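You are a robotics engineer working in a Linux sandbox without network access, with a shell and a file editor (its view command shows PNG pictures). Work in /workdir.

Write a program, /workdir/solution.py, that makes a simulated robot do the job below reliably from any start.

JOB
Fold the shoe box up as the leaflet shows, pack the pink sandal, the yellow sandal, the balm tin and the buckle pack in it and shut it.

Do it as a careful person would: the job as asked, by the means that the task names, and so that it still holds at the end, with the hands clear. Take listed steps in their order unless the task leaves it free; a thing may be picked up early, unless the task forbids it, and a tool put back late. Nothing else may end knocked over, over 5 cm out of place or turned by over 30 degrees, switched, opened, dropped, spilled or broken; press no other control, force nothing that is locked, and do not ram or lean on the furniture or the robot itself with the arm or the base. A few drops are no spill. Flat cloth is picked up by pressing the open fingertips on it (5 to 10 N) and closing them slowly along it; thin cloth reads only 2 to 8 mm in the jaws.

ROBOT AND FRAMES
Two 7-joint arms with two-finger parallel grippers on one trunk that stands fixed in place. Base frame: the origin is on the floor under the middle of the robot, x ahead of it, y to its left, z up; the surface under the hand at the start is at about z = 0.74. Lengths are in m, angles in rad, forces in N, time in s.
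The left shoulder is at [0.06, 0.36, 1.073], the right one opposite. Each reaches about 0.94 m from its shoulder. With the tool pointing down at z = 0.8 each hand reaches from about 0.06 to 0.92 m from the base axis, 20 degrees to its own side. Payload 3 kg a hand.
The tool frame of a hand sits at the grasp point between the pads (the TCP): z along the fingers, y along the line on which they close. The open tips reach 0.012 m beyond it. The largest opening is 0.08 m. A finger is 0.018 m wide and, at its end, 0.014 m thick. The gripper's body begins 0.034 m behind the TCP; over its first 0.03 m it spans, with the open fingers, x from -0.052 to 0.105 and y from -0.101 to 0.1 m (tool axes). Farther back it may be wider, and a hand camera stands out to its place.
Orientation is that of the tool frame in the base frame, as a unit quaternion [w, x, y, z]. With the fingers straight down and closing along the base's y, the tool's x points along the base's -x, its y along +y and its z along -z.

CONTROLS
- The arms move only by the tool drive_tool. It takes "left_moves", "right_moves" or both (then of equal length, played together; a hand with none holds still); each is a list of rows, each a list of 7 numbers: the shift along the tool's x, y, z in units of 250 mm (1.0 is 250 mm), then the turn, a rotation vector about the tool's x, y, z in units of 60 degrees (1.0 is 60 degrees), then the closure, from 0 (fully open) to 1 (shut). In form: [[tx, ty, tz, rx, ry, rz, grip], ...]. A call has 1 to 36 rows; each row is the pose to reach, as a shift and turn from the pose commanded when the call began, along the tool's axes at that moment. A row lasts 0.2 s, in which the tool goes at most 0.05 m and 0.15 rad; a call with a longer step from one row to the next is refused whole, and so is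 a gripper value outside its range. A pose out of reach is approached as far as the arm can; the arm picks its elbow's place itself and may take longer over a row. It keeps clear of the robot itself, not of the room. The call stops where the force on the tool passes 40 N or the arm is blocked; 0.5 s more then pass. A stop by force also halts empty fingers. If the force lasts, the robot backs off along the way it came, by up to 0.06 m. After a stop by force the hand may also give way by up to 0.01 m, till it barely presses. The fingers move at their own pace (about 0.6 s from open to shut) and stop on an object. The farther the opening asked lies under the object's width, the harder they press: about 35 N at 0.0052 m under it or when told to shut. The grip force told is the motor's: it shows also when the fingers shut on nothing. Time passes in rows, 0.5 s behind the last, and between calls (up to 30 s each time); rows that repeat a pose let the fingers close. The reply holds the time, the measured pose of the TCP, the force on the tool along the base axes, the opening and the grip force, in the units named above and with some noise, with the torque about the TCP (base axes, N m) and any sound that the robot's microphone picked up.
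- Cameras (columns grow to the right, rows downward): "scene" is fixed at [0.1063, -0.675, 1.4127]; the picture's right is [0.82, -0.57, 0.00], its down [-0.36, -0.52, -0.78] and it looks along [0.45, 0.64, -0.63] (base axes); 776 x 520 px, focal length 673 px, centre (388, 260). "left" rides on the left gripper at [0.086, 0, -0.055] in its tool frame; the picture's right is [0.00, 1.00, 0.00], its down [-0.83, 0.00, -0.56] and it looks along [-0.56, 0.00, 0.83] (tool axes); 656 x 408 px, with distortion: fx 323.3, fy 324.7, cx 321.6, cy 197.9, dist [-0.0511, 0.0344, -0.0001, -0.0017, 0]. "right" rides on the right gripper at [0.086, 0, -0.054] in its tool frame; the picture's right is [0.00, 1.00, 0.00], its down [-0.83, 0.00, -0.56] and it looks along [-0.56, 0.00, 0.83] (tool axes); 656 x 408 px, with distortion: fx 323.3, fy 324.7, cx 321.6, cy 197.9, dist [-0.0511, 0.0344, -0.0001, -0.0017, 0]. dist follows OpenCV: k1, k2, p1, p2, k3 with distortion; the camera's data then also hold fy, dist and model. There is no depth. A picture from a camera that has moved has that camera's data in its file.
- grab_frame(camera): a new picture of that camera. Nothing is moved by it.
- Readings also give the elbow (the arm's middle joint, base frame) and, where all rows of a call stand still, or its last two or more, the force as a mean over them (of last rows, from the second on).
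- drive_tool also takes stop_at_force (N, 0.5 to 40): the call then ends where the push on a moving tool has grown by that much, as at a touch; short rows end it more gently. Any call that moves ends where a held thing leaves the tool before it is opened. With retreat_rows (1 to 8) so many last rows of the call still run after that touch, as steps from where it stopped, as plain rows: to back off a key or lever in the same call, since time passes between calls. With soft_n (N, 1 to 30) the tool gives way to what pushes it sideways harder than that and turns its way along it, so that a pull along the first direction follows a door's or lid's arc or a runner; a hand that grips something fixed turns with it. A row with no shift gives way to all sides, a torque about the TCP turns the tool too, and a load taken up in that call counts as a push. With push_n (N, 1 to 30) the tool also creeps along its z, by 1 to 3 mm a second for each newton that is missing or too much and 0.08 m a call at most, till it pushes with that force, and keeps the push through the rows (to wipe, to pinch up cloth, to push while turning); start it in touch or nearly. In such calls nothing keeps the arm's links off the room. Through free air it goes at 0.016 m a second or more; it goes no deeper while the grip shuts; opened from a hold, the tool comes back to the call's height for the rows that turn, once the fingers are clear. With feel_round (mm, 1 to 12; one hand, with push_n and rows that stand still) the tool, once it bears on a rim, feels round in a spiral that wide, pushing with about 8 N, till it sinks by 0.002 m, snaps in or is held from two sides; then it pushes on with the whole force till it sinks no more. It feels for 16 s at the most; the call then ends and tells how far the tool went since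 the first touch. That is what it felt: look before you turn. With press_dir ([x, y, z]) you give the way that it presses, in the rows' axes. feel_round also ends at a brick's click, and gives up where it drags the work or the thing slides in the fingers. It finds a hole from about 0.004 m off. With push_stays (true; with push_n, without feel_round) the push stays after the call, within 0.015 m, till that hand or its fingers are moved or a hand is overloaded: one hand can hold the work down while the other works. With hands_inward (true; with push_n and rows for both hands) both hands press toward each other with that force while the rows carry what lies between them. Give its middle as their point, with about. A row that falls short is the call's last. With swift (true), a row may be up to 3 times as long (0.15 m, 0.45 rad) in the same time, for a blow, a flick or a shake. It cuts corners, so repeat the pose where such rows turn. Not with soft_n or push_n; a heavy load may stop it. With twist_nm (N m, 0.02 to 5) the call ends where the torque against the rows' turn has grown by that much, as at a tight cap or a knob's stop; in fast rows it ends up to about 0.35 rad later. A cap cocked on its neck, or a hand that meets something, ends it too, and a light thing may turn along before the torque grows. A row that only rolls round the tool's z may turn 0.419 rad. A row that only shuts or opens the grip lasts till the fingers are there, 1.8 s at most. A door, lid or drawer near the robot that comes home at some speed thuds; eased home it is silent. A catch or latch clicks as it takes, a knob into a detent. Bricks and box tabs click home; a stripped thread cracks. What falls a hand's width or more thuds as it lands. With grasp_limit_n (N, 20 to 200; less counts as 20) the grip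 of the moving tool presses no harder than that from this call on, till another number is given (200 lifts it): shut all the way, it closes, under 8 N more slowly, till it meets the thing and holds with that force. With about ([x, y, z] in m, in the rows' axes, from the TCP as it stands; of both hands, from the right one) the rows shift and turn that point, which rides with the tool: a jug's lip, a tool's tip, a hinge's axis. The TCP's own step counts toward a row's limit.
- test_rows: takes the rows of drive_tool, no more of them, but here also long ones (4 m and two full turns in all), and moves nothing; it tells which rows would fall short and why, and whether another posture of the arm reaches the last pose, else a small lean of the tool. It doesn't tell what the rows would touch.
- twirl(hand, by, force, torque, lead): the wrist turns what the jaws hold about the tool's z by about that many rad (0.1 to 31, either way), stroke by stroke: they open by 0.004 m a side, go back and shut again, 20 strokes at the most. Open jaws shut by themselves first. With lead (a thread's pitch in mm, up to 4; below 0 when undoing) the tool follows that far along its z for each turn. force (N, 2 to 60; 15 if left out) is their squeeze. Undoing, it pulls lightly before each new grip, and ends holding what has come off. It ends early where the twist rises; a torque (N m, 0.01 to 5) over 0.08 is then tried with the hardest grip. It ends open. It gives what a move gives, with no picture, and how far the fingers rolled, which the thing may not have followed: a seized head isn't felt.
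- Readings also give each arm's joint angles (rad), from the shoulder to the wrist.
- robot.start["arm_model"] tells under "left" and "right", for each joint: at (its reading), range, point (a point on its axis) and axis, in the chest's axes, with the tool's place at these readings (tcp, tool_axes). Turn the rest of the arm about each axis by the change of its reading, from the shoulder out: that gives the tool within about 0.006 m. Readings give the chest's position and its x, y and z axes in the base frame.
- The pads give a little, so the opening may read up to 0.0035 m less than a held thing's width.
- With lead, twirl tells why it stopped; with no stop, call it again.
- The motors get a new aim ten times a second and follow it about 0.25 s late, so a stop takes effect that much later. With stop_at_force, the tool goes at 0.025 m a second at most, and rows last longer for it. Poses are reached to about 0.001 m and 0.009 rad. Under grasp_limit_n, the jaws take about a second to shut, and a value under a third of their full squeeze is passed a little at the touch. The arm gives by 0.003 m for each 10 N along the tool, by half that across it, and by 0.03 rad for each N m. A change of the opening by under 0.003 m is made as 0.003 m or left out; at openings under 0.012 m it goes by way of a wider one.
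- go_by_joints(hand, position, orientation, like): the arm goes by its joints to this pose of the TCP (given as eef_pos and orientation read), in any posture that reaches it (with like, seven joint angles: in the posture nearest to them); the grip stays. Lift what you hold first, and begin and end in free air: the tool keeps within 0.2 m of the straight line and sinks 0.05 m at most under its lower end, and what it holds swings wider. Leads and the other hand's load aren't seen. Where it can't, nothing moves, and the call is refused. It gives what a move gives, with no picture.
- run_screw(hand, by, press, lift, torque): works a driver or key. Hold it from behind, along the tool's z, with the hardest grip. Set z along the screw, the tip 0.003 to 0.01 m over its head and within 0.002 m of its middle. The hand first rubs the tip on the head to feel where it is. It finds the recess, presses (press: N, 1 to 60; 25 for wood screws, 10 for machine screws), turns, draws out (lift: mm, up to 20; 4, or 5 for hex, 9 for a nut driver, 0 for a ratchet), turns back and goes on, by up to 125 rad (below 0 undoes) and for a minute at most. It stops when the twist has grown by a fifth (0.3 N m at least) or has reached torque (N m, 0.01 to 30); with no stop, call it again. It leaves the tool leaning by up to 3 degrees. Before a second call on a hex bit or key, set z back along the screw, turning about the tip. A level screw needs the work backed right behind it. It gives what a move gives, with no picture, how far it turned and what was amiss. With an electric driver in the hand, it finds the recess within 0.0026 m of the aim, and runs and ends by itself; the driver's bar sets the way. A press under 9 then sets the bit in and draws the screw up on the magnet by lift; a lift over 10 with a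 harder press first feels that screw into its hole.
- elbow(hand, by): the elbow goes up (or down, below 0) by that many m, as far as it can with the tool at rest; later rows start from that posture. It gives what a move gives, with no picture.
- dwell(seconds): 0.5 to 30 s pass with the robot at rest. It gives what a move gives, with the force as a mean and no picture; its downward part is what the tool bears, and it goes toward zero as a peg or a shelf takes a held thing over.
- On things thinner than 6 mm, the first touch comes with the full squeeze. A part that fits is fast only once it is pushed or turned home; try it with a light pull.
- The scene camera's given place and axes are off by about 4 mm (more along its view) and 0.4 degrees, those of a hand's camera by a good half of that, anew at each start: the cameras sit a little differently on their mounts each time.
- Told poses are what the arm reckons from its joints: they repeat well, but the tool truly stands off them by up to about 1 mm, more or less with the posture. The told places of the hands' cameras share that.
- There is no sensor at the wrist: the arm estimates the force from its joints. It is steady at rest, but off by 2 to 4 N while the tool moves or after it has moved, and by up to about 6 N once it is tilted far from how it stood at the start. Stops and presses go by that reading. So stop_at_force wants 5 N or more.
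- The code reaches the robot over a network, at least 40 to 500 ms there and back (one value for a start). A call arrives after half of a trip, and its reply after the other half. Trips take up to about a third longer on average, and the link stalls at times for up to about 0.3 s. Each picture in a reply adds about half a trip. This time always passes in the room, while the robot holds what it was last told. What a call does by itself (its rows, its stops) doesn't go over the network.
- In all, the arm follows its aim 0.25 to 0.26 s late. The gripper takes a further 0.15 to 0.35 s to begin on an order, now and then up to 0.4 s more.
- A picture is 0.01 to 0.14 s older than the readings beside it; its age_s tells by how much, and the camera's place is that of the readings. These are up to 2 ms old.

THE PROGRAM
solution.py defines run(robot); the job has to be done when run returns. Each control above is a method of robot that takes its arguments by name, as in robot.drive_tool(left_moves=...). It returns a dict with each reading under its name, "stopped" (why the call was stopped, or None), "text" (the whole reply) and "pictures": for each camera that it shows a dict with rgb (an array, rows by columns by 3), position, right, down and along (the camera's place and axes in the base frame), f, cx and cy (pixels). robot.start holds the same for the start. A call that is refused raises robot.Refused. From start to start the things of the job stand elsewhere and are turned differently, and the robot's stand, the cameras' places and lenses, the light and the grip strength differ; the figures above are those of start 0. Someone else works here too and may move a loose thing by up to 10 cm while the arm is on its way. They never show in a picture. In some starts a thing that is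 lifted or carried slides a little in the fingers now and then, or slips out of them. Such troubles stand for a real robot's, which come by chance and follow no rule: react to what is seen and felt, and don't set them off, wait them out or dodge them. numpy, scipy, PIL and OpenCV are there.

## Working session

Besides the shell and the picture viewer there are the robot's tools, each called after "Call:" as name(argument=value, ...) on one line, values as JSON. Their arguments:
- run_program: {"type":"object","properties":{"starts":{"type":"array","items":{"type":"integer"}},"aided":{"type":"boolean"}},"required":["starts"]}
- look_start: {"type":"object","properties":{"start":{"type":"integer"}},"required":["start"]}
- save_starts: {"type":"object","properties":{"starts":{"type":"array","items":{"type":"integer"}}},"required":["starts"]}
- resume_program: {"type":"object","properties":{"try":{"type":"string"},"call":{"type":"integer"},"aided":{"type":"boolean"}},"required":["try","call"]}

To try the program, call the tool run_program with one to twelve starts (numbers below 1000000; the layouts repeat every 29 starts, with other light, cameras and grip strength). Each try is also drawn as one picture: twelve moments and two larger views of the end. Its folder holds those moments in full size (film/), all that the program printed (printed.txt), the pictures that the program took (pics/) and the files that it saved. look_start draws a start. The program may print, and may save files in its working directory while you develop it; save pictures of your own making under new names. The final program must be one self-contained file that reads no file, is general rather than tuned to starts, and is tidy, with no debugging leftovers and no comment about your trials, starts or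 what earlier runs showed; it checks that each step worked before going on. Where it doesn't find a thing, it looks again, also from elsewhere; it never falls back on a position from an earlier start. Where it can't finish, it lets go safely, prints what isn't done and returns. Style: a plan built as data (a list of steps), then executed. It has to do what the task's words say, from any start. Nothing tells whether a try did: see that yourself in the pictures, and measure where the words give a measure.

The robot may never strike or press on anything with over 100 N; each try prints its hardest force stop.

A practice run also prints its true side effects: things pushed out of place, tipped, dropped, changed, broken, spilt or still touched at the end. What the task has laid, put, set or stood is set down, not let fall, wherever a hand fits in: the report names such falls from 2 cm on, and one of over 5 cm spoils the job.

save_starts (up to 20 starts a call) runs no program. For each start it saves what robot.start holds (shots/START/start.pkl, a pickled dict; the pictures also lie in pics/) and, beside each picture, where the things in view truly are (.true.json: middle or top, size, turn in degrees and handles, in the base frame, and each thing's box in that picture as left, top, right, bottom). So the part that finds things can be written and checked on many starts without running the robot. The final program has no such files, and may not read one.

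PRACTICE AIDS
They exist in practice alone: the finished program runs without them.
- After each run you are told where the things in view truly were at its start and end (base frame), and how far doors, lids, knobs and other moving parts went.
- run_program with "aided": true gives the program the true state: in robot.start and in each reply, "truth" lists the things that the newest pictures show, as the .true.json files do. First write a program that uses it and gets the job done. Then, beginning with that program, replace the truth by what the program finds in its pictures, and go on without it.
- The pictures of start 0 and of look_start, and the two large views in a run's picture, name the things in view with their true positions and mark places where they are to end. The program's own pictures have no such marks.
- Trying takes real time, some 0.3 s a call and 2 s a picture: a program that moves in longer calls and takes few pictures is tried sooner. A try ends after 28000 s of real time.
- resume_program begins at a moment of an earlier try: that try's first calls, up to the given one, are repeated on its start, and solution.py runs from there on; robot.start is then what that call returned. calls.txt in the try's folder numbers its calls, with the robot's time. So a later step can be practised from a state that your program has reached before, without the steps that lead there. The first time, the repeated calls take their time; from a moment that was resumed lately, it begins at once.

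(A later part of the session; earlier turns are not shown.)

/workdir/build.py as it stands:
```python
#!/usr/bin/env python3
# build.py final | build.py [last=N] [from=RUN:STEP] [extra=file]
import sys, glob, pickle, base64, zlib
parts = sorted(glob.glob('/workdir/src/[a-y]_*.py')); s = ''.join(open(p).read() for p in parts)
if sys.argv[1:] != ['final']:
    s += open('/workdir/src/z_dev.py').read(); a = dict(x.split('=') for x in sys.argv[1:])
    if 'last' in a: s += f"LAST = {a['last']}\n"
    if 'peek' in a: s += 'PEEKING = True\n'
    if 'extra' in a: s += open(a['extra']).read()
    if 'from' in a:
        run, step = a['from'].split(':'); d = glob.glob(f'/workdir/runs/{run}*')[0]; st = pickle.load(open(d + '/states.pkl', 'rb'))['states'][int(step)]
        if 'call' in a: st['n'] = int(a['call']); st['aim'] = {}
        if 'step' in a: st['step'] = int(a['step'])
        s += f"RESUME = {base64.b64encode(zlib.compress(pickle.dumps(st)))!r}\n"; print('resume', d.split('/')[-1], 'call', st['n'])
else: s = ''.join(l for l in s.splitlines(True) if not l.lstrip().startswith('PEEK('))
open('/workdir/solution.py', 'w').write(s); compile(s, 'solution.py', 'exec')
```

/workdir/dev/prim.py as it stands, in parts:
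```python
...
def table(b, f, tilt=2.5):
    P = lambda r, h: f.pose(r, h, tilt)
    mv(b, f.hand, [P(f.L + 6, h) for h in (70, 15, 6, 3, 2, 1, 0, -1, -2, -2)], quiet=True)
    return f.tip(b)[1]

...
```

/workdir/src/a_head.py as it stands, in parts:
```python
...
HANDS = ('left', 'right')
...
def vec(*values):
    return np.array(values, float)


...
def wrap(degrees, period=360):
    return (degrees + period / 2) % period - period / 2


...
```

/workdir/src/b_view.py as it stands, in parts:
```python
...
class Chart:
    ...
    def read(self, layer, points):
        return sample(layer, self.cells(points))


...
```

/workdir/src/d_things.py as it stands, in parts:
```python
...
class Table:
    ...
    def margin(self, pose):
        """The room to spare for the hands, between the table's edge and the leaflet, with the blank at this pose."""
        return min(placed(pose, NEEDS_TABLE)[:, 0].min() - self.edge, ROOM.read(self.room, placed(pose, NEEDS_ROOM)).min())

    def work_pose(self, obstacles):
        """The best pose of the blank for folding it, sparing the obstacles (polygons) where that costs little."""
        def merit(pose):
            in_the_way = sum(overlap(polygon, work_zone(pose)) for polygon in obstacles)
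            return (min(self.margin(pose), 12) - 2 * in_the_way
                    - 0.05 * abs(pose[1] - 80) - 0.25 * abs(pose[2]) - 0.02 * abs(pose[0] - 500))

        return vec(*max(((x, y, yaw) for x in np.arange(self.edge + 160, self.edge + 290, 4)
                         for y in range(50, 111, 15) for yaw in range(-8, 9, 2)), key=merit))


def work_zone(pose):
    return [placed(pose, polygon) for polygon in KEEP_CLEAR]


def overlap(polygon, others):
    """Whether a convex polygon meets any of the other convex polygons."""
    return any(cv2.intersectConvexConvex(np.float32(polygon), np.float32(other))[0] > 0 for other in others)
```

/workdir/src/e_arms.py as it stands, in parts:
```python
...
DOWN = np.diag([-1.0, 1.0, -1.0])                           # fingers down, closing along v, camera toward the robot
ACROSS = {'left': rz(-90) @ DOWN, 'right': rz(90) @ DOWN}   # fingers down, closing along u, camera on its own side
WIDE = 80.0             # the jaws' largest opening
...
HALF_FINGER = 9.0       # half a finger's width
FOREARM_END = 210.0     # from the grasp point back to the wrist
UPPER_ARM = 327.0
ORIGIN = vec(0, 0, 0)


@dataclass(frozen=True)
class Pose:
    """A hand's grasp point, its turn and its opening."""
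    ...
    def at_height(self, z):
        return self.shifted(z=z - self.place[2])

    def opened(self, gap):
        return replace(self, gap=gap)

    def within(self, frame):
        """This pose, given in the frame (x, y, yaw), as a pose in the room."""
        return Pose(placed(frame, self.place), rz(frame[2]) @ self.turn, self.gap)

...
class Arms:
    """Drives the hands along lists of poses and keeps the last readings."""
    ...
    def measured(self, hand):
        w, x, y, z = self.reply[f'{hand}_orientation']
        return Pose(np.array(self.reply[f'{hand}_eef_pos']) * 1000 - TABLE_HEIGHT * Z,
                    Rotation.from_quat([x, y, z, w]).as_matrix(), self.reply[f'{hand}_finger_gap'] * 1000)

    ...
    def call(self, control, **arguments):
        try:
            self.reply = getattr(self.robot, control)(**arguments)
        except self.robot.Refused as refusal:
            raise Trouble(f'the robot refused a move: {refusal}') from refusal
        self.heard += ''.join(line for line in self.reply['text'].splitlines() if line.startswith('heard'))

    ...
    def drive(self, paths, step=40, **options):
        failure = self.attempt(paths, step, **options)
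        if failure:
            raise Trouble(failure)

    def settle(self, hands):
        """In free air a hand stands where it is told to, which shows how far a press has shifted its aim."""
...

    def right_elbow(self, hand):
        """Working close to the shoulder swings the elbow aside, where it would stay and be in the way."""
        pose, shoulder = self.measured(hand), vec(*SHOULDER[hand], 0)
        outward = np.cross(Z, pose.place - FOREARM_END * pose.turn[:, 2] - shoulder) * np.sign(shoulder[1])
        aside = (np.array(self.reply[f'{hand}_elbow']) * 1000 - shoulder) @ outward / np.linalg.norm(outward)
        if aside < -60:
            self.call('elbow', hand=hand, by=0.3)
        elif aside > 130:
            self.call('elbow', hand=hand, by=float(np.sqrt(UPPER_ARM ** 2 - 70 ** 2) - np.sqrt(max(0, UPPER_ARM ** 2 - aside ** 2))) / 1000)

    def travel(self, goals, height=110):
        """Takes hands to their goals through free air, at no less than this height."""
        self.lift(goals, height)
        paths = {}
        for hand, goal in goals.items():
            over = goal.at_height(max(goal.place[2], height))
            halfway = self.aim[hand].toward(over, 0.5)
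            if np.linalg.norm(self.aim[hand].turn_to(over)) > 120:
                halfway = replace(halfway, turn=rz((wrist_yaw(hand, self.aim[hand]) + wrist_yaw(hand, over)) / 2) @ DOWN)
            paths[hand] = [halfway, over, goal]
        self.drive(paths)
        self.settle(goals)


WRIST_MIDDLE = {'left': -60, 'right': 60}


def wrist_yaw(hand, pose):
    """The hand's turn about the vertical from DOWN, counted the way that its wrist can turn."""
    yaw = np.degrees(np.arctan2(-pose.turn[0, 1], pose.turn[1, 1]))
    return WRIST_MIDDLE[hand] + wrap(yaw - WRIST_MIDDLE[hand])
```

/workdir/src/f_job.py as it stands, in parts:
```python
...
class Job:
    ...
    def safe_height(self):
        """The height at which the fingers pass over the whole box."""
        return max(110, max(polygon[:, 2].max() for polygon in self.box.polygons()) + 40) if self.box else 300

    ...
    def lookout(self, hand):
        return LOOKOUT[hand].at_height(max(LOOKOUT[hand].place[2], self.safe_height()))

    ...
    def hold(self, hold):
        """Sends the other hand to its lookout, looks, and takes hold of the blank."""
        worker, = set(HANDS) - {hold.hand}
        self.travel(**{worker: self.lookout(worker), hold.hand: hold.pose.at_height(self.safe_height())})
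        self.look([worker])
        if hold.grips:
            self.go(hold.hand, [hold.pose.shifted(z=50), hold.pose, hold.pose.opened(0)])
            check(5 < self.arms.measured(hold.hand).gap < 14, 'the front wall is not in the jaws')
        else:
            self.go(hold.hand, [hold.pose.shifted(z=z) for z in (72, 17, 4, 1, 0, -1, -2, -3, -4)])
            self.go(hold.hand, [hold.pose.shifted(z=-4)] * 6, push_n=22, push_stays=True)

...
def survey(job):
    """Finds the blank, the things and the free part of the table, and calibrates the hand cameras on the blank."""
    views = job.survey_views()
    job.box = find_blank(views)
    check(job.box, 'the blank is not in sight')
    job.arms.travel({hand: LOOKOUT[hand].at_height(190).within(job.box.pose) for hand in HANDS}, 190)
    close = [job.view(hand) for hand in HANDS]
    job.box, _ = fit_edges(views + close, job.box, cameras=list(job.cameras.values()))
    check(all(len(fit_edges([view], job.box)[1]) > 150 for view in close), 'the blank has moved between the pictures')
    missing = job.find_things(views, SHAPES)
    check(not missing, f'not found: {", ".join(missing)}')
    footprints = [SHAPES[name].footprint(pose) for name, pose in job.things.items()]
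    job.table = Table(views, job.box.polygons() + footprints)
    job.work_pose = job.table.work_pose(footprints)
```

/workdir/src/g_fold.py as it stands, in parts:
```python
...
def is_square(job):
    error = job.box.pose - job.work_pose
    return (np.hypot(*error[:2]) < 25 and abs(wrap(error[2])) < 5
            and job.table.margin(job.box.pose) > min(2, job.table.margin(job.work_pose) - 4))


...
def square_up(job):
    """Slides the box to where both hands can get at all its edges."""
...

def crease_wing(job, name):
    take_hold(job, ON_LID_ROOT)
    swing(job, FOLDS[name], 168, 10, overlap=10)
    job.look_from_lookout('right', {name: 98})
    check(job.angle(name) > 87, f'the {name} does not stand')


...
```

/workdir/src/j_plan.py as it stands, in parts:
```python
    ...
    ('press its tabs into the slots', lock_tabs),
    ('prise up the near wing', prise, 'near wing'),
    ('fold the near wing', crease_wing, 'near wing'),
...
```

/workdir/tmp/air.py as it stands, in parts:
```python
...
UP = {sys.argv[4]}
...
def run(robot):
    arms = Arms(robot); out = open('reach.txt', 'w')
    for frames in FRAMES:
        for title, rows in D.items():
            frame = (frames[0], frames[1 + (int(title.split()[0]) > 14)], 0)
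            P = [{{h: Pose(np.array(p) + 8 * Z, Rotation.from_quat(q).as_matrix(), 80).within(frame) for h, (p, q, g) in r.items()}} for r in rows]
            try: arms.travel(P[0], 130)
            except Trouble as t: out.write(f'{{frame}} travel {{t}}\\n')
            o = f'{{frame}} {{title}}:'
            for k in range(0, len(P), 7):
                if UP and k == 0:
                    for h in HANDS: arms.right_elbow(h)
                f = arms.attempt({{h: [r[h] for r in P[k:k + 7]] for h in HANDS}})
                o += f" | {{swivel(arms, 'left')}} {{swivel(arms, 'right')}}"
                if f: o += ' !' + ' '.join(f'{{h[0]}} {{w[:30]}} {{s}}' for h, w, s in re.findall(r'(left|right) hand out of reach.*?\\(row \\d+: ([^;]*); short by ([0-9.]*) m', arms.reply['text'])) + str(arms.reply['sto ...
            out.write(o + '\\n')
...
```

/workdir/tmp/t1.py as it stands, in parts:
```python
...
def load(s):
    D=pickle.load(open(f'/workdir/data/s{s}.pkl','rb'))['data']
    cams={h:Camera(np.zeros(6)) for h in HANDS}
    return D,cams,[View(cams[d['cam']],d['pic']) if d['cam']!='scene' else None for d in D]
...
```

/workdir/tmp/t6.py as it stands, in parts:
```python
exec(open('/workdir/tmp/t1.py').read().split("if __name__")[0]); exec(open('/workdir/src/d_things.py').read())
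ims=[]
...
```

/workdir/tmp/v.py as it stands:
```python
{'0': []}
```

```bash
cd /workdir && cat src/a_head.py src/e_arms.py > solution.py && cat >> solution.py <<'EOF'
np.set_printoptions(suppress=True, precision=2, linewidth=200)
SHOULDER = dict(left=vec(60, 360), right=vec(60, -360))
def swivel(arms, h):
    S = vec(60, 360 if h == 'left' else -360, 333); m = arms.measured(h); W = m.place - 210 * m.turn[:, 2]; E = np.array(arms.reply[h + '_elbow']) * 1000 - 740 * Z
    n = np.cross(Z, W - S); n /= np.linalg.norm(n); up = np.cross(W - S, n); up /= np.linalg.norm(up)
    return np.degrees(np.arctan2((E - S) @ n, (E - S) @ up))
def like(arms, h, d):
    q = np.array(arms.reply[h + '_joint angles']); S = vec(60, 360 if h == 'left' else -360, 333); m = arms.measured(h); W = m.place - 210 * m.turn[:, 2]
    ax = (W - S) / np.linalg.norm(W - S); R = Rotation.from_euler
    sh = R('ZYZ', q[:3]); new = Rotation.from_rotvec(-ax * np.radians(d)) * sh; el = R('Y', q[3]); wr = (new * el).inv() * sh * el * R('ZYZ', q[4:])
    def near(r, q):
        a = r.as_euler('ZYZ'); return min((q + np.radians(wrap(np.degrees(c - q))) for c in (a, a * (1, -1, 1) + (np.pi, 0, np.pi))), key=lambda c: np.abs(c - q).sum())
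    return [*near(new, q[:3]), q[3], *near(wr, q[4:])]
def run(robot):
    arms = Arms(robot); out = open('reach.txt', 'w')
    for frame in ((375, 80, 0), (600, 80, 0)):
        arms.travel({'left': Pose(vec(0, 160, 150), ACROSS['left']).within(frame), 'right': Pose(vec(0, -100, 150), ACROSS['right']).within(frame)}, 150)
        for h in HANDS:
            o = f'{frame} {h} {swivel(arms, h):.0f}'
            for by in (-0.04, 0.3, -0.04, -0.04, 0.3, -0.06, 0.02, 0.3, -0.04, 0.3):
                t = arms.reply['clock']; arms.call('elbow', hand=h, by=by); o += f" [{by}] {swivel(arms, h):.0f} ({arms.reply['clock'] - t:.1f}s)"
            out.write(o + '\n' + [l for l in arms.reply['text'].splitlines() if 'lbow' in l][0] + '\n')
            for goal in (30, -30, 35 if h == 'left' else -35):
                L = like(arms, h, goal - swivel(arms, h)); t = arms.reply['clock']
                try: arms.call('go_by_joints', hand=h, position=list(arms.reply[h + '_eef_pos']), orientation=list(arms.reply[h + '_orientation']), like=[float(x) for x in L])
                except Trouble as e: out.write(str(e) + '\n')
                out.write(f"  goal {goal} got {swivel(arms, h):.0f} like {np.array(L)} q {np.array(arms.reply[h + '_joint angles'])} {arms.reply['clock'] - t:.1f}s\n")
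EOF
```

```text
(no output)
```

Call:
run_program(starts=[13])

```text
start 13: the program ran to its end; ended at 80 s after 54 calls; force stops 0; side effects: none; picture: runs/072_start13/film.png
truly, at the start (base frame, m): shoe box middle [0.667, 0.134, 0.741], turned 167.0 degrees; pink sandal middle [0.505, 0.386, 0.76], turned -158.0 degrees; shoe box inside top [0.666, 0.132, 0.743], turned 167.0 degrees; yellow sandal middle [0.644, -0.375, 0.76], turned -31.0 degrees; balm tin middle [0.67, 0.388, 0.75], turned 43.0 degrees; buckle pack middle [0.773, -0.283, 0.751], turned 179.0 degrees; shoe box right front ear middle [0.563, 0.267, 0.741], turned to -0.0 degrees (shut 90.0, open 0.0); shoe box right side middle [0.539, 0.163, 0.741], turned to 0.0 degrees (shut 90.0, open 0.0); shoe box lid flap middle [0.6, -0.163, 0.741], turned to 0.0 degrees (shut 90.0, open 0.0); shoe box right lid wing middle [0.502, -0.045, 0.741], turned to 0.0 degrees (shut 90.0, open 0.0); shoe box right back ear middle [0.516, 0.06, 0.741], turned to 0.0 degrees (shut 90.0, open 0.0); shoe box front wall middle [0.69, 0.237, 0.741], turned to -0.0 degrees (shut 90.0, open 0.0); shoe box wall top middle [0.696, 0.265, 0.741], turned to -0.0 degrees (shut 90.0, open 0.0); shoe box lid middle [0.621, -0.068, 0.741], turned to 0.0 degrees (shut 90.0, open 0.0); shoe box inner wall middle [0.702, 0.291, 0.741], turned to -0.0 degrees (shut 90.0, open 0.0); shoe box back wall middle [0.643, 0.03, 0.741], turned to -0.0 degrees (shut 90.0, open 0.0)
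truly, at the end (base frame, m): shoe box middle [0.667, 0.134, 0.741], turned 167.0 degrees; pink sandal middle [0.505, 0.386, 0.76], turned -158.0 degrees; shoe box inside top [0.666, 0.132, 0.743], turned 167.0 degrees; yellow sandal middle [0.644, -0.375, 0.76], turned -31.0 degrees; balm tin middle [0.67, 0.388, 0.75], turned 43.0 degrees; shoe box right front ear middle [0.563, 0.267, 0.741], turned to -0.0 degrees (shut 90.0, open 0.0); shoe box lid middle [0.621, -0.068, 0.741], turned to 0.0 degrees (shut 90.0, open 0.0); shoe box back wall middle [0.643, 0.03, 0.741], turned to -0.0 degrees (shut 90.0, open 0.0); shoe box front wall middle [0.69, 0.237, 0.741], turned to -0.0 degrees (shut 90.0, open 0.0); shoe box right side middle [0.539, 0.163, 0.741], turned to 0.0 degrees (shut 90.0, open 0.0); shoe box wall top middle [0.696, 0.265, 0.741], turned to -0.0 degrees (shut 90.0, open 0.0); shoe box right lid wing middle [0.502, -0.045, 0.741], turned to 0.0 degrees (shut 90.0, open 0.0); shoe box inner wall middle [0.702, 0.291, 0.741], turned to -0.0 degrees (shut 90.0, open 0.0); shoe box right back ear middle [0.516, 0.06, 0.741], turned to 0.0 degrees (shut 90.0, open 0.0); shoe box lid flap middle [0.6, -0.163, 0.741], turned to 0.0 degrees (shut 90.0, open 0.0); shoe box left lid wing middle [0.738, -0.098, 0.741], turned to 0.0 degrees (shut 90.0, open 0.0)
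truly, parts that move: shoe box right front ear turns from 90 (shut) to 0 (open) degrees: -0 at the start, -0 to -0 on the way, -0 at the end; shoe box right side turns from 90 (shut) to 0 (open) degrees: 0 at the start, 0 to 0 on the way, 0 at the end; shoe box lid flap turns from 90 (shut) to 0 (open) degrees: 0 at the start, 0 to 0 on the way, 0 at the end; shoe box right lid wing turns from 90 (shut) to 0 (open) degrees: 0 at the start, 0 to 0 on the way, 0 at the end; shoe box right back ear turns from 90 (shut) to 0 (open) degrees: 0 at the start, 0 to 0 on the way, 0 at the end; shoe box front wall turns from 90 (shut) to 0 (open) degrees: -0 at the start, -0 to -0 on the way, -0 at the end; shoe box wall top turns from 90 (shut) to 0 (open) degrees: -0 at the start, -0 to -0 on the way, -0 at the end; shoe box lid turns from 90 (shut) to 0 (open) degrees: 0 at the start, 0 to 0 on the way, 0 at the end
```

```bash
cd /workdir && cat $(ls -d runs/*/ | tail -1)/reach.txt
```

```text
(375, 80, 0) left 1 [-0.04] 28 (2.2s) [0.3] 11 (1.6s) [-0.04] 28 (1.5s) [-0.04] 39 (1.1s) [0.3] 4 (2.3s) [-0.06] 34 (2.1s) [0.02] 29 (1.0s) [0.3] 11 (1.5s) [-0.04] 29 (1.7s) [0.3] 11 (1.5s)
left_elbow: [0.0791, 0.417, 1.394]
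  goal 30 got -23 like [ 2.34  0.1  -2.08  2.91  0.3   0.29 -1.6 ] q [ 2.59  0.46 -2.05  2.88  0.73  0.62 -1.71] 3.9s
  goal -30 got -25 like [ 2.85  0.45 -2.33  2.88  0.54  0.66 -1.55] q [ 2.56  0.48 -2.02  2.87  0.77  0.64 -1.74] 0.9s
  goal 35 got -41 like [ 1.66  1.22 -0.93  2.87  2.11  1.06 -2.81] q [ 2.38  0.73 -1.8   2.83  1.05  0.85 -1.92] 1.2s
(375, 80, 0) right -1 [-0.04] -29 (2.4s) [0.3] -7 (1.6s) [-0.04] -29 (1.6s) [-0.04] -41 (1.1s) [0.3] -11 (1.6s) [-0.06] -38 (1.5s) [0.02] -33 (1.0s) [0.3] -15 (1.3s) [-0.04] -32 (1.3s) [0.3] -16 (1.3s)
left_elbow: [-0.0279, 0.167, 1.3208]
the robot refused a move: it found no way there; nothing moved
  goal 30 got -16 like [-0.9  -0.54  1.6   2.5   0.8   0.8  -1.49] q [-0.47  0.26  1.25  2.5  -0.45  0.6  -0.43] 0.0s
  goal -30 got -30 like [-0.59  0.51  1.39  2.5  -0.81  0.72 -0.12] q [-0.62  0.5   1.39  2.47 -0.78  0.74 -0.19] 1.3s
  goal -35 got -34 like [-0.63  0.58  1.41  2.47 -0.89  0.78 -0.11] q [-0.64  0.56  1.41  2.46 -0.85  0.78 -0.15] 0.9s
(600, 80, 0) left -42 [-0.04] -55 (1.1s) [0.3] -12 (1.9s) [-0.04] -34 (1.5s) [-0.04] -49 (1.2s) [0.3] -10 (1.9s) [-0.06] -39 (1.7s) [0.02] -34 (1.0s) [0.3] -15 (1.4s) [-0.04] -34 (1.4s) [0.3] -16 (1.3s)
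left_elbow: [0.2072, 0.2521, 1.3441]
  goal 30 got -50 like [ 1.16  1.15 -1.05  2.2   1.48  0.91 -2.46] q [ 1.43  0.86 -1.29  2.13  1.02  1.02 -2.  ] 1.8s
  goal -30 got -61 like [ 1.4   1.2  -1.27  2.13  1.39  1.13 -2.19] q [ 1.48  1.05 -1.39  2.11  1.18  1.17 -2.07] 1.1s
  goal 35 got -96 like [ 1.46  2.71 -1.21  2.11  2.7   1.92 -2.24] q [ 1.5   1.66 -1.66  2.09  1.59  1.7  -2.15] 1.8s
(600, 80, 0) right -44 [-0.04] -56 (1.1s) [0.3] -22 (1.6s) [-0.04] -41 (1.4s) [-0.04] -50 (1.0s) [0.3] -22 (1.5s) [-0.06] -47 (1.5s) [0.02] -42 (1.0s) [0.3] -17 (1.5s) [-0.04] -38 (1.4s) [0.3] -19 (1.4s)
left_elbow: [0.1629, 0.0509, 1.0521]
the robot refused a move: it found no way there; nothing moved
  goal 30 got -19 like [ 1.32  0.7  -0.96  1.86  0.7   0.96 -1.53] q [ 0.04  0.57  0.57  1.86 -0.41  0.83 -0.75] 0.0s
  goal -30 got -29 like [-0.16  0.68  0.83  1.86 -0.64  0.89 -0.59] q [-0.15  0.67  0.8   1.84 -0.62  0.9  -0.62] 1.3s
  goal -35 got -34 like [-0.23  0.74  0.91  1.84 -0.73  0.93 -0.55] q [-0.22  0.72  0.89  1.83 -0.7   0.93 -0.58] 0.9s
```

```bash
cd /workdir && cat > tmp/ik.py <<'EOF'
import pickle, numpy as np
from scipy.spatial.transform import Rotation as R
from scipy.optimize import least_squares
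st = pickle.load(open('/workdir/shots/0/start.pkl', 'rb')); np.set_printoptions(precision=2, suppress=True)
for h, s in (('left', 1), ('right', -1)):
    M = st['arm_model'][h]; J = M['joints'] if 'joints' in M else M
    if h == 'left': print({k: (v if k != 'joints' else [j['range'] for j in v]) for k, v in M.items()})
    def fk(q):
        Rm, t = np.eye(3), np.zeros(3); pts = []
        for j, a in zip(J, q):
            r = R.from_rotvec(np.array(j['axis']) * (a - j['at'])).as_matrix(); p = np.array(j['point']); pts.append(Rm @ p + t)
            Rm, t = Rm @ r, t + Rm @ (p - r @ p)
        return Rm @ np.array(M['tcp']) + t + (0, 0, 1.073), Rm @ np.array(M['tool_axes']).T, pts
    def res(q):
        p, r, pts = fk(q)
        return np.r_[p - (0.54, s * 0.36, 1.08), R.from_matrix(r @ np.diag([-1, 1, -1])).as_rotvec(), pts[3][1] - s * 0.51]
    print(h, least_squares(res, [-0.9, 0.5, 1, 2, -0.4, 1, 0]).x)
EOF
python tmp/ik.py
```

```text
{'at': [0.07819, -0.28606, 0.11292, 2.46214, 0.03927, 0.96482, 0.16336], 'range': [[-2.86234, 2.86234], [-1.72788, 1.72788], [-2.86234, 2.86234], [0.10472, 3.03687], [-2.86234, 2.86234], [-0.57596, 3.12414], [-3.64774, 2.07694]], 'point': [[0.06, 0.36, 0.0], [0.06, 0.36, 0.0], [-0.0289, 0.367, 0.3032], [0.0488, 0.3516, 0.3263], [0.4058, 0.289, 0.1751], [0.4058, 0.289, 0.1751], [0.4926, 0.2746, 0.068]], 'axis': [[0.0, 0.0, -1.0], [0.0782, 0.9969, 0.0], [0.2813, -0.0221, -0.9594], [0.1854, 0.9821, 0.0318], [-0.8105, 0.1346, 0.5701], [0.1635, 0.9865, -0.0004], [0.0007, 0.0003, 1.0]], 'slides': [False, False, False, False, False, False, False], 'tcp': [0.4925, 0.2746, -0.032], 'tool_axes': [[-1.0, 0.0009, 0.0007], [0.0009, 1.0, -0.0003], [-0.0007, -0.0003, -1.0]]}Traceback (most recent call last):
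  File "/workdir/tmp/ik.py", line 17, in <module>
    print(h, least_squares(res, [-0.9, 0.5, 1, 2, -0.4, 1, 0]).x)
             ~~~~~~~~~~~~~^^^^^^^^^^^^^^^^^^^^^^^^^^^^^^^^^^^^
    return func(*args, **kwargs)
    vector_fun = VectorFunction(
        fun_wrapped,
    ...<6 lines>...
        workers=workers
    )
    self._update_fun()
    ~~~~~~~~~~~~~~~~^^
    self.f = self.fun_wrapped(xp_copy(self.x))
             ~~~~~~~~~~~~~~~~^^^^^^^^^^^^^^^^^
    return np.atleast_1d(self.fun(x))
                         ~~~~~~~~^^^
    return self.f(x, *self.args, **self.kwargs)
           ~~~~~~^^^^^^^^^^^^^^^^^^^^^^^^^^^^^^
  File "/workdir/tmp/ik.py", line 15, in res
    p, r, pts = fk(q)
                ~~^^^
  File "/workdir/tmp/ik.py", line 11, in fk
    r = R.from_rotvec(np.array(j['axis']) * (a - j['at'])).as_matrix(); p = np.array(j['point']); pts.append(Rm @ p + t)
                               ~^^^^^^^^
TypeError: string indices must be integers, not 'str'
```

```bash
cd /workdir && sed -i "s/J = M\['joints'\] if 'joints' in M else M/J = [dict(axis=a, at=b, point=c) for a, b, c in zip(M['axis'], M['at'], M['point'])]/; /if h == 'left': print/d" tmp/ik.py && python tmp/ik.py
```

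```text
left [-1.87  0.55  2.01  2.25 -0.53  1.2   0.41]
right [-1.88  0.55  2.01  2.25 -0.53  1.2   0.41]
```

```bash
cd /workdir && python - <<'EOF'
s = open('src/e_arms.py').read()
i, j = s.index('    def right_elbow'), s.index('    def travel(self, goals')
s = s[:i] + s[j:]
s = s.replace('''FOREARM_END = 210.0     # from the grasp point back to the wrist
UPPER_ARM = 327.0
''', '''WRIST = 210.0           # from the grasp point back to the wrist
''')
s = s.replace('''        self.drive(paths)
        self.settle(goals)
''', '''        self.drive(paths)
        self.settle(goals)

    def spread_elbow(self, hand):
        """Work close to a shoulder swings the elbow; it belongs a little outward, clear of the other arm and the trunk."""
        pose, shoulder = self.measured(hand), vec(*SHOULDER[hand], 0)
        outward = np.cross(Z, pose.place - WRIST * pose.turn[:, 2] - shoulder) * np.sign(shoulder[1])
        if not 70 < (np.array(self.reply[f'{hand}_elbow']) * 1000 - shoulder) @ outward / np.linalg.norm(outward) < 250:
            self.travel({hand: Pose(shoulder + (480, 0, 340), DOWN)}, 300)
            self.call('go_by_joints', hand=hand, position=self.reply[f'{hand}_eef_pos'],
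                      orientation=self.reply[f'{hand}_orientation'], like=ELBOW_OUT)
            self.aim[hand] = self.measured(hand).opened(WIDE)
''')
s = s.replace('''ORIGIN = vec(0, 0, 0)
''', '''ORIGIN = vec(0, 0, 0)
ELBOW_OUT = [-1.87, 0.55, 2.01, 2.25, -0.53, 1.2, 0.41]     # joint angles of either arm
''')
open('src/e_arms.py', 'w').write(s)
EOF
sed -i 's/right_elbow/spread_elbow/' tmp/air.py tmp/dry.py
python - <<'EOF'
s = open('/workdir/tmp/air.py').read()
s = s.replace("""            try: arms.travel(P[0], 130)""", """            n = arms.reply['clock']
            try:
                for h in HANDS: arms.spread_elbow(h)
            except Trouble as t: out.write(f'{{frame}} spread {{t}}\\\\n')
            n = arms.reply['clock'] - n
            try: arms.travel(P[0], 130)""").replace("o = f'{{frame}} {{title}}:'", "o = f'{{frame}} {{title}} {{n:.0f}}s:'").replace("if UP and k == 0:", "if False:")
open('/workdir/tmp/air.py', 'w').write(s)
EOF
python tmp/air.py "[(375,62,110),(420,80,80)]" "[3,4,6,7,9,11,12,13,15,16,17,19,21,27]" tmp/v.py 1
```

```text
(no output)
```

Call:
run_program(starts=[13])

```text
start 13: the program ran to its end; ended at 698 s after 236 calls; force stops 0; side effects: none; picture: runs/073_start13/film.png
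truly, at the start (base frame, m): shoe box middle [0.667, 0.134, 0.741], turned 167.0 degrees; pink sandal middle [0.505, 0.386, 0.76], turned -158.0 degrees; shoe box inside top [0.666, 0.132, 0.743], turned 167.0 degrees; yellow sandal middle [0.644, -0.375, 0.76], turned -31.0 degrees; balm tin middle [0.67, 0.388, 0.75], turned 43.0 degrees; buckle pack middle [0.773, -0.283, 0.751], turned 179.0 degrees; shoe box right front ear middle [0.563, 0.267, 0.741], turned to -0.0 degrees (shut 90.0, open 0.0); shoe box right side middle [0.539, 0.163, 0.741], turned to 0.0 degrees (shut 90.0, open 0.0); shoe box lid flap middle [0.6, -0.163, 0.741], turned to 0.0 degrees (shut 90.0, open 0.0); shoe box right lid wing middle [0.502, -0.045, 0.741], turned to 0.0 degrees (shut 90.0, open 0.0); shoe box right back ear middle [0.516, 0.06, 0.741], turned to 0.0 degrees (shut 90.0, open 0.0); shoe box front wall middle [0.69, 0.237, 0.741], turned to -0.0 degrees (shut 90.0, open 0.0); shoe box wall top middle [0.696, 0.265, 0.741], turned to -0.0 degrees (shut 90.0, open 0.0); shoe box lid middle [0.621, -0.068, 0.741], turned to 0.0 degrees (shut 90.0, open 0.0); shoe box inner wall middle [0.702, 0.291, 0.741], turned to -0.0 degrees (shut 90.0, open 0.0); shoe box back wall middle [0.643, 0.03, 0.741], turned to -0.0 degrees (shut 90.0, open 0.0)
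truly, at the end (base frame, m): shoe box middle [0.663, 0.134, 0.742], turned 167.0 degrees; pink sandal middle [0.505, 0.386, 0.76], turned -158.0 degrees; shoe box inside top [0.662, 0.132, 0.743], turned 167.0 degrees; yellow sandal middle [0.644, -0.375, 0.76], turned -31.0 degrees; balm tin middle [0.67, 0.388, 0.75], turned 43.0 degrees; buckle pack middle [0.773, -0.283, 0.751], turned 179.0 degrees; shoe box right side middle [0.535, 0.162, 0.742], turned to 0.0 degrees (shut 90.0, open 0.0); shoe box right front ear middle [0.558, 0.267, 0.742], turned to 0.0 degrees (shut 90.0, open 0.0); shoe box right lid wing middle [0.499, -0.046, 0.742], turned to 0.0 degrees (shut 90.0, open 0.0); shoe box lid flap middle [0.597, -0.163, 0.742], turned to 0.0 degrees (shut 90.0, open 0.0); shoe box right back ear middle [0.512, 0.059, 0.742], turned to 0.0 degrees (shut 90.0, open 0.0); shoe box lid middle [0.618, -0.069, 0.741], turned to 0.0 degrees (shut 90.0, open 0.0); shoe box front wall middle [0.686, 0.237, 0.742], turned to 0.0 degrees (shut 90.0, open 0.0); shoe box wall top middle [0.692, 0.265, 0.741], turned to 0.0 degrees (shut 90.0, open 0.0); shoe box inner wall middle [0.698, 0.291, 0.741], turned to 0.0 degrees (shut 90.0, open 0.0); shoe box back wall middle [0.64, 0.03, 0.742], turned to -0.0 degrees (shut 90.0, open 0.0)
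truly, parts that move: shoe box right front ear turns from 90 (shut) to 0 (open) degrees: -0 at the start, -0 to -0 on the way, 0 at the end; shoe box right side turns from 90 (shut) to 0 (open) degrees: 0 at the start, 0 to 0 on the way, 0 at the end; shoe box lid flap turns from 90 (shut) to 0 (open) degrees: 0 at the start, 0 to 0 on the way, 0 at the end; shoe box right lid wing turns from 90 (shut) to 0 (open) degrees: 0 at the start, 0 to 0 on the way, 0 at the end; shoe box right back ear turns from 90 (shut) to 0 (open) degrees: 0 at the start, 0 to 0 on the way, 0 at the end; shoe box front wall turns from 90 (shut) to 0 (open) degrees: -0 at the start, -0 to -0 on the way, 0 at the end; shoe box wall top turns from 90 (shut) to 0 (open) degrees: -0 at the start, -0 to -0 on the way, 0 at the end; shoe box lid turns from 90 (shut) to 0 (open) degrees: 0 at the start, 0 to 0 on the way, 0 at the end
```

```bash
cd /workdir && cat $(ls -d runs/*/ | tail -1)/reach.txt
```

```text
(375, 62, 0) 3 0 14s: | l   42 r  -44 | l  -17 r  -44 | l  -23 r  -44 | l  -19 r  -44 | l  -19 r  -41
(375, 62, 0) 4 0 7s: | l   44 r  -43 | l   46 r  -43 | l   42 r  -43 | l   43 r  -43 | l   39 r  -40
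(375, 62, 0) 6 0 0s: | l   31 r  -37 | l   22 r  -37 | l   21 r  -37 | l   36 r  -37
(375, 62, 0) 7 0 0s: | l   34 r  -29 | l   24 r  -29 !l the arm would meet the robot's 0.008 | l  -11 r  -29 | l  -18 r  -29
(375, 62, 0) 9 0 7s: | l   21 r  -31 | l   20 r  -17 | l   20 r  -20 | l   20 r   15
(375, 62, 0) 11 0 7s: | l   27 r  -43 | l   28 r  -43 | l   -5 r  -43 | l   27 r  -43
(375, 62, 0) 12 0 0s: | l   27 r  -19 | l  -18 r  -19 | l  -13 r  -19 | l   -4 r  -19 | l   18 r  -19
(375, 62, 0) 13 0 0s: | l   18 r  -38 | l   -1 r  -39 | l   -1 r  -39 | l  -16 r  -39
(375, 110, 0) 15 0 7s: | l   48 r  -33 | l   49 r   16 | l   49 r   19 | l   49 r   18 | l   45 r   19
(375, 110, 0) 16 0 7s: | l   48 r  -22 | l   48 r   18 | l   48 r   14 | l   48 r   20
(375, 110, 0) 17 0 7s: | l   46 r  -37 | l   46 r  -43 | l   46 r  -38 | l   46 r  -40 | l   43 r  -34
(375, 110, 0) 19 0 0s: | l   21 r  -24 | l   21 r  -16 | l   21 r   -5 | l   21 r    1 | l   15 r    3
(375, 110, 0) 21 0 8s: | l   19 r  -19 | l   19 r  -22 | l   19 r  -41 | l   19 r  -35 | l   54 r  -50
(375, 110, 0) 27 0 5s: | l   -4 r  -48 | l   -3 r  -49 | l   -2 r  -39 | l   -3 r   -9 | l  -17 r   -7
(420, 80, 0) 3 0 16s: | l   43 r  -48 | l   13 r  -48 !stopped in row 8 (left hand): the arm was blocked (arm near the robot's body); the commanded pose is now the measured one | l   28 r  -48 | l   13 r  -48 | l   -0 r  -45
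(420, 80, 0) 4 0 9s: | l   47 r  -47 | l   49 r  -47 | l   47 r  -47 | l   47 r  -47 | l   40 r  -45
(420, 80, 0) 6 0 0s: | l   34 r  -42 | l   28 r  -42 | l   28 r  -42 | l   36 r  -42
(420, 80, 0) 7 0 0s: | l   34 r  -39 | l  -17 r  -39 | l    4 r  -39 | l   20 r  -39
(420, 80, 0) 9 0 0s: | l   20 r  -32 | l   20 r  -27 | l   20 r  -30 | l   20 r  -27
(420, 80, 0) 11 0 0s: | l   19 r  -28 | l   27 r  -28 | l  -17 r  -28 | l  -16 r  -28
(420, 80, 0) 12 0 8s: | l   43 r  -19 | l   32 r  -19 | l   28 r  -19 | l   39 r  -19 | l   43 r  -19
(420, 80, 0) 13 0 0s: | l   43 r  -26 | l   23 r  -26 | l   23 r  -26 | l   29 r  -26
(420, 80, 0) 15 0 0s: | l   52 r  -22 | l   52 r   16 | l   52 r   16 | l   52 r   18 | l   49 r   16
(420, 80, 0) 16 0 7s: | l   52 r  -23 | l   52 r   18 | l   52 r   11 | l   52 r   16
(420, 80, 0) 17 0 7s: | l   51 r  -41 | l   51 r  -46 | l   51 r  -42 | l   51 r  -45 | l   49 r  -37
(420, 80, 0) 19 0 0s: | l   26 r  -27 | l   26 r  -23 | l   26 r  -15 | l   26 r   -2 | l   17 r    5
(420, 80, 0) 21 0 8s: | l   24 r  -22 | l   24 r  -24 | l   24 r  -73 | l   24 r  -67 | l   52 r  -76
(420, 80, 0) 27 0 11s: | l   58 r  -59 | l   59 r  -52 | l   66 r  -38 | l   49 r  -17 | l   43 r    4
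```

```bash
cd /workdir && cat > tmp/sub.py <<'EOF'
def sub(path, a, b, n=1):
    path = '/workdir/src/' + path; s = open(path).read(); assert a in s, (path, a); open(path, 'w').write(s.replace(a, b) if n == 0 else s.replace(a, b, n))
def cut(path, a, b, new):
    path = '/workdir/src/' + path; s = open(path).read(); i = s.index(a); j = s.index(b, i) if b else len(s); open(path, 'w').write(s[:i] + new + s[j:])
EOF
cd tmp && python - <<'EOF'
from sub import *
cut('e_arms.py', '    def spread_elbow', 'WRIST_MIDDLE = ', '''    def elbow_aside(self, hand):
        """How far the elbow stands outward of the upright plane through the shoulder and the wrist."""
        pose, shoulder = self.measured(hand), vec(*SHOULDER[hand], 0)
        outward = np.cross(Z, pose.place - WRIST * pose.turn[:, 2] - shoulder) * np.sign(shoulder[1])
        return (np.array(self.reply[f'{hand}_elbow']) * 1000 - shoulder) @ outward / np.linalg.norm(outward)

    def raise_elbow(self, hand):
        """An upright elbow lets the hand work close to its own shoulder."""
        if abs(self.elbow_aside(hand)) > 130:
            self.call('elbow', hand=hand, by=0.3)

    def spread_elbow(self, hand):
        """An elbow turned outward leaves room for the other arm."""
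        if not 90 < self.elbow_aside(hand) < 270:
            self.travel({hand: Pose(vec(540, SHOULDER[hand][1], 340), DOWN)}, 300)
            self.call('go_by_joints', hand=hand, position=self.reply[f'{hand}_eef_pos'],
                      orientation=self.reply[f'{hand}_orientation'], like=ELBOW_OUT)
            self.aim[hand] = self.measured(hand).opened(WIDE)


''')
sub('f_job.py', '''        self.travel(**{worker: self.lookout(worker), hold.hand: hold.pose.at_height(self.safe_height())})
''', '''        self.arms.spread_elbow(hold.hand)
        self.travel(**{worker: self.lookout(worker), hold.hand: hold.pose.at_height(self.safe_height())})
        self.arms.raise_elbow(worker)
''')
sub('d_things.py', '''    def work_pose(self, obstacles):
        """The best pose of the blank for folding it, sparing the obstacles (polygons) where that costs little."""
        def merit(pose):
            in_the_way = sum(overlap(polygon, work_zone(pose)) for polygon in obstacles)
            return (min(self.margin(pose), 12) - 2 * in_the_way
                    - 0.05 * abs(pose[1] - 80) - 0.25 * abs(pose[2]) - 0.02 * abs(pose[0] - 500))

        return vec(*max(((x, y, yaw) for x in np.arange(self.edge + 160, self.edge + 290, 4)
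                         for y in range(50, 111, 15) for yaw in range(-8, 9, 2)), key=merit))
''', '''    def work_pose(self, obstacles, cramped_y):
        """The best pose of the blank for folding it, sparing the obstacles (polygons) where that costs little.

        On a table close to the robot the blank belongs at cramped_y, away from the shoulder of the folding arm."""
        def merit(pose):
            in_the_way = sum(overlap(polygon, work_zone(pose)) for polygon in obstacles)
            return (min(self.margin(pose), 12) - 2 * in_the_way - 0.25 * abs(pose[2]) - 0.02 * abs(pose[0] - 500)
                    - 0.2 * abs(pose[1] - np.interp(pose[0], [375, 420], [cramped_y, 80])))

        return vec(*max(((x, y, yaw) for x in np.arange(self.edge + 160, self.edge + 290, 4)
                         for y in range(56, 113, 8) for yaw in range(-8, 9, 2)), key=merit))
''')
sub('f_job.py', "job.table.work_pose(footprints)", "job.table.work_pose(footprints, cramped_y=62)")
sub('g_fold.py', "np.hypot(*error[:2]) < 25 and", "np.hypot(*error[:2]) < np.interp(job.work_pose[0], [375, 450], [12, 25]) and")
sub('g_fold.py', '''def crease_wing(''', '''def shift_for_wings(job):
    if job.work_pose[0] < 410:
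        job.work_pose = job.table.work_pose([], cramped_y=110)
    square_up(job)


def crease_wing(''')
sub('j_plan.py', '''    ('prise up the near wing',''', '''    ('make room for the right arm', shift_for_wings),
    ('prise up the near wing',''')
EOF
cd .. && ./build.py
```

```text
(no output)
```

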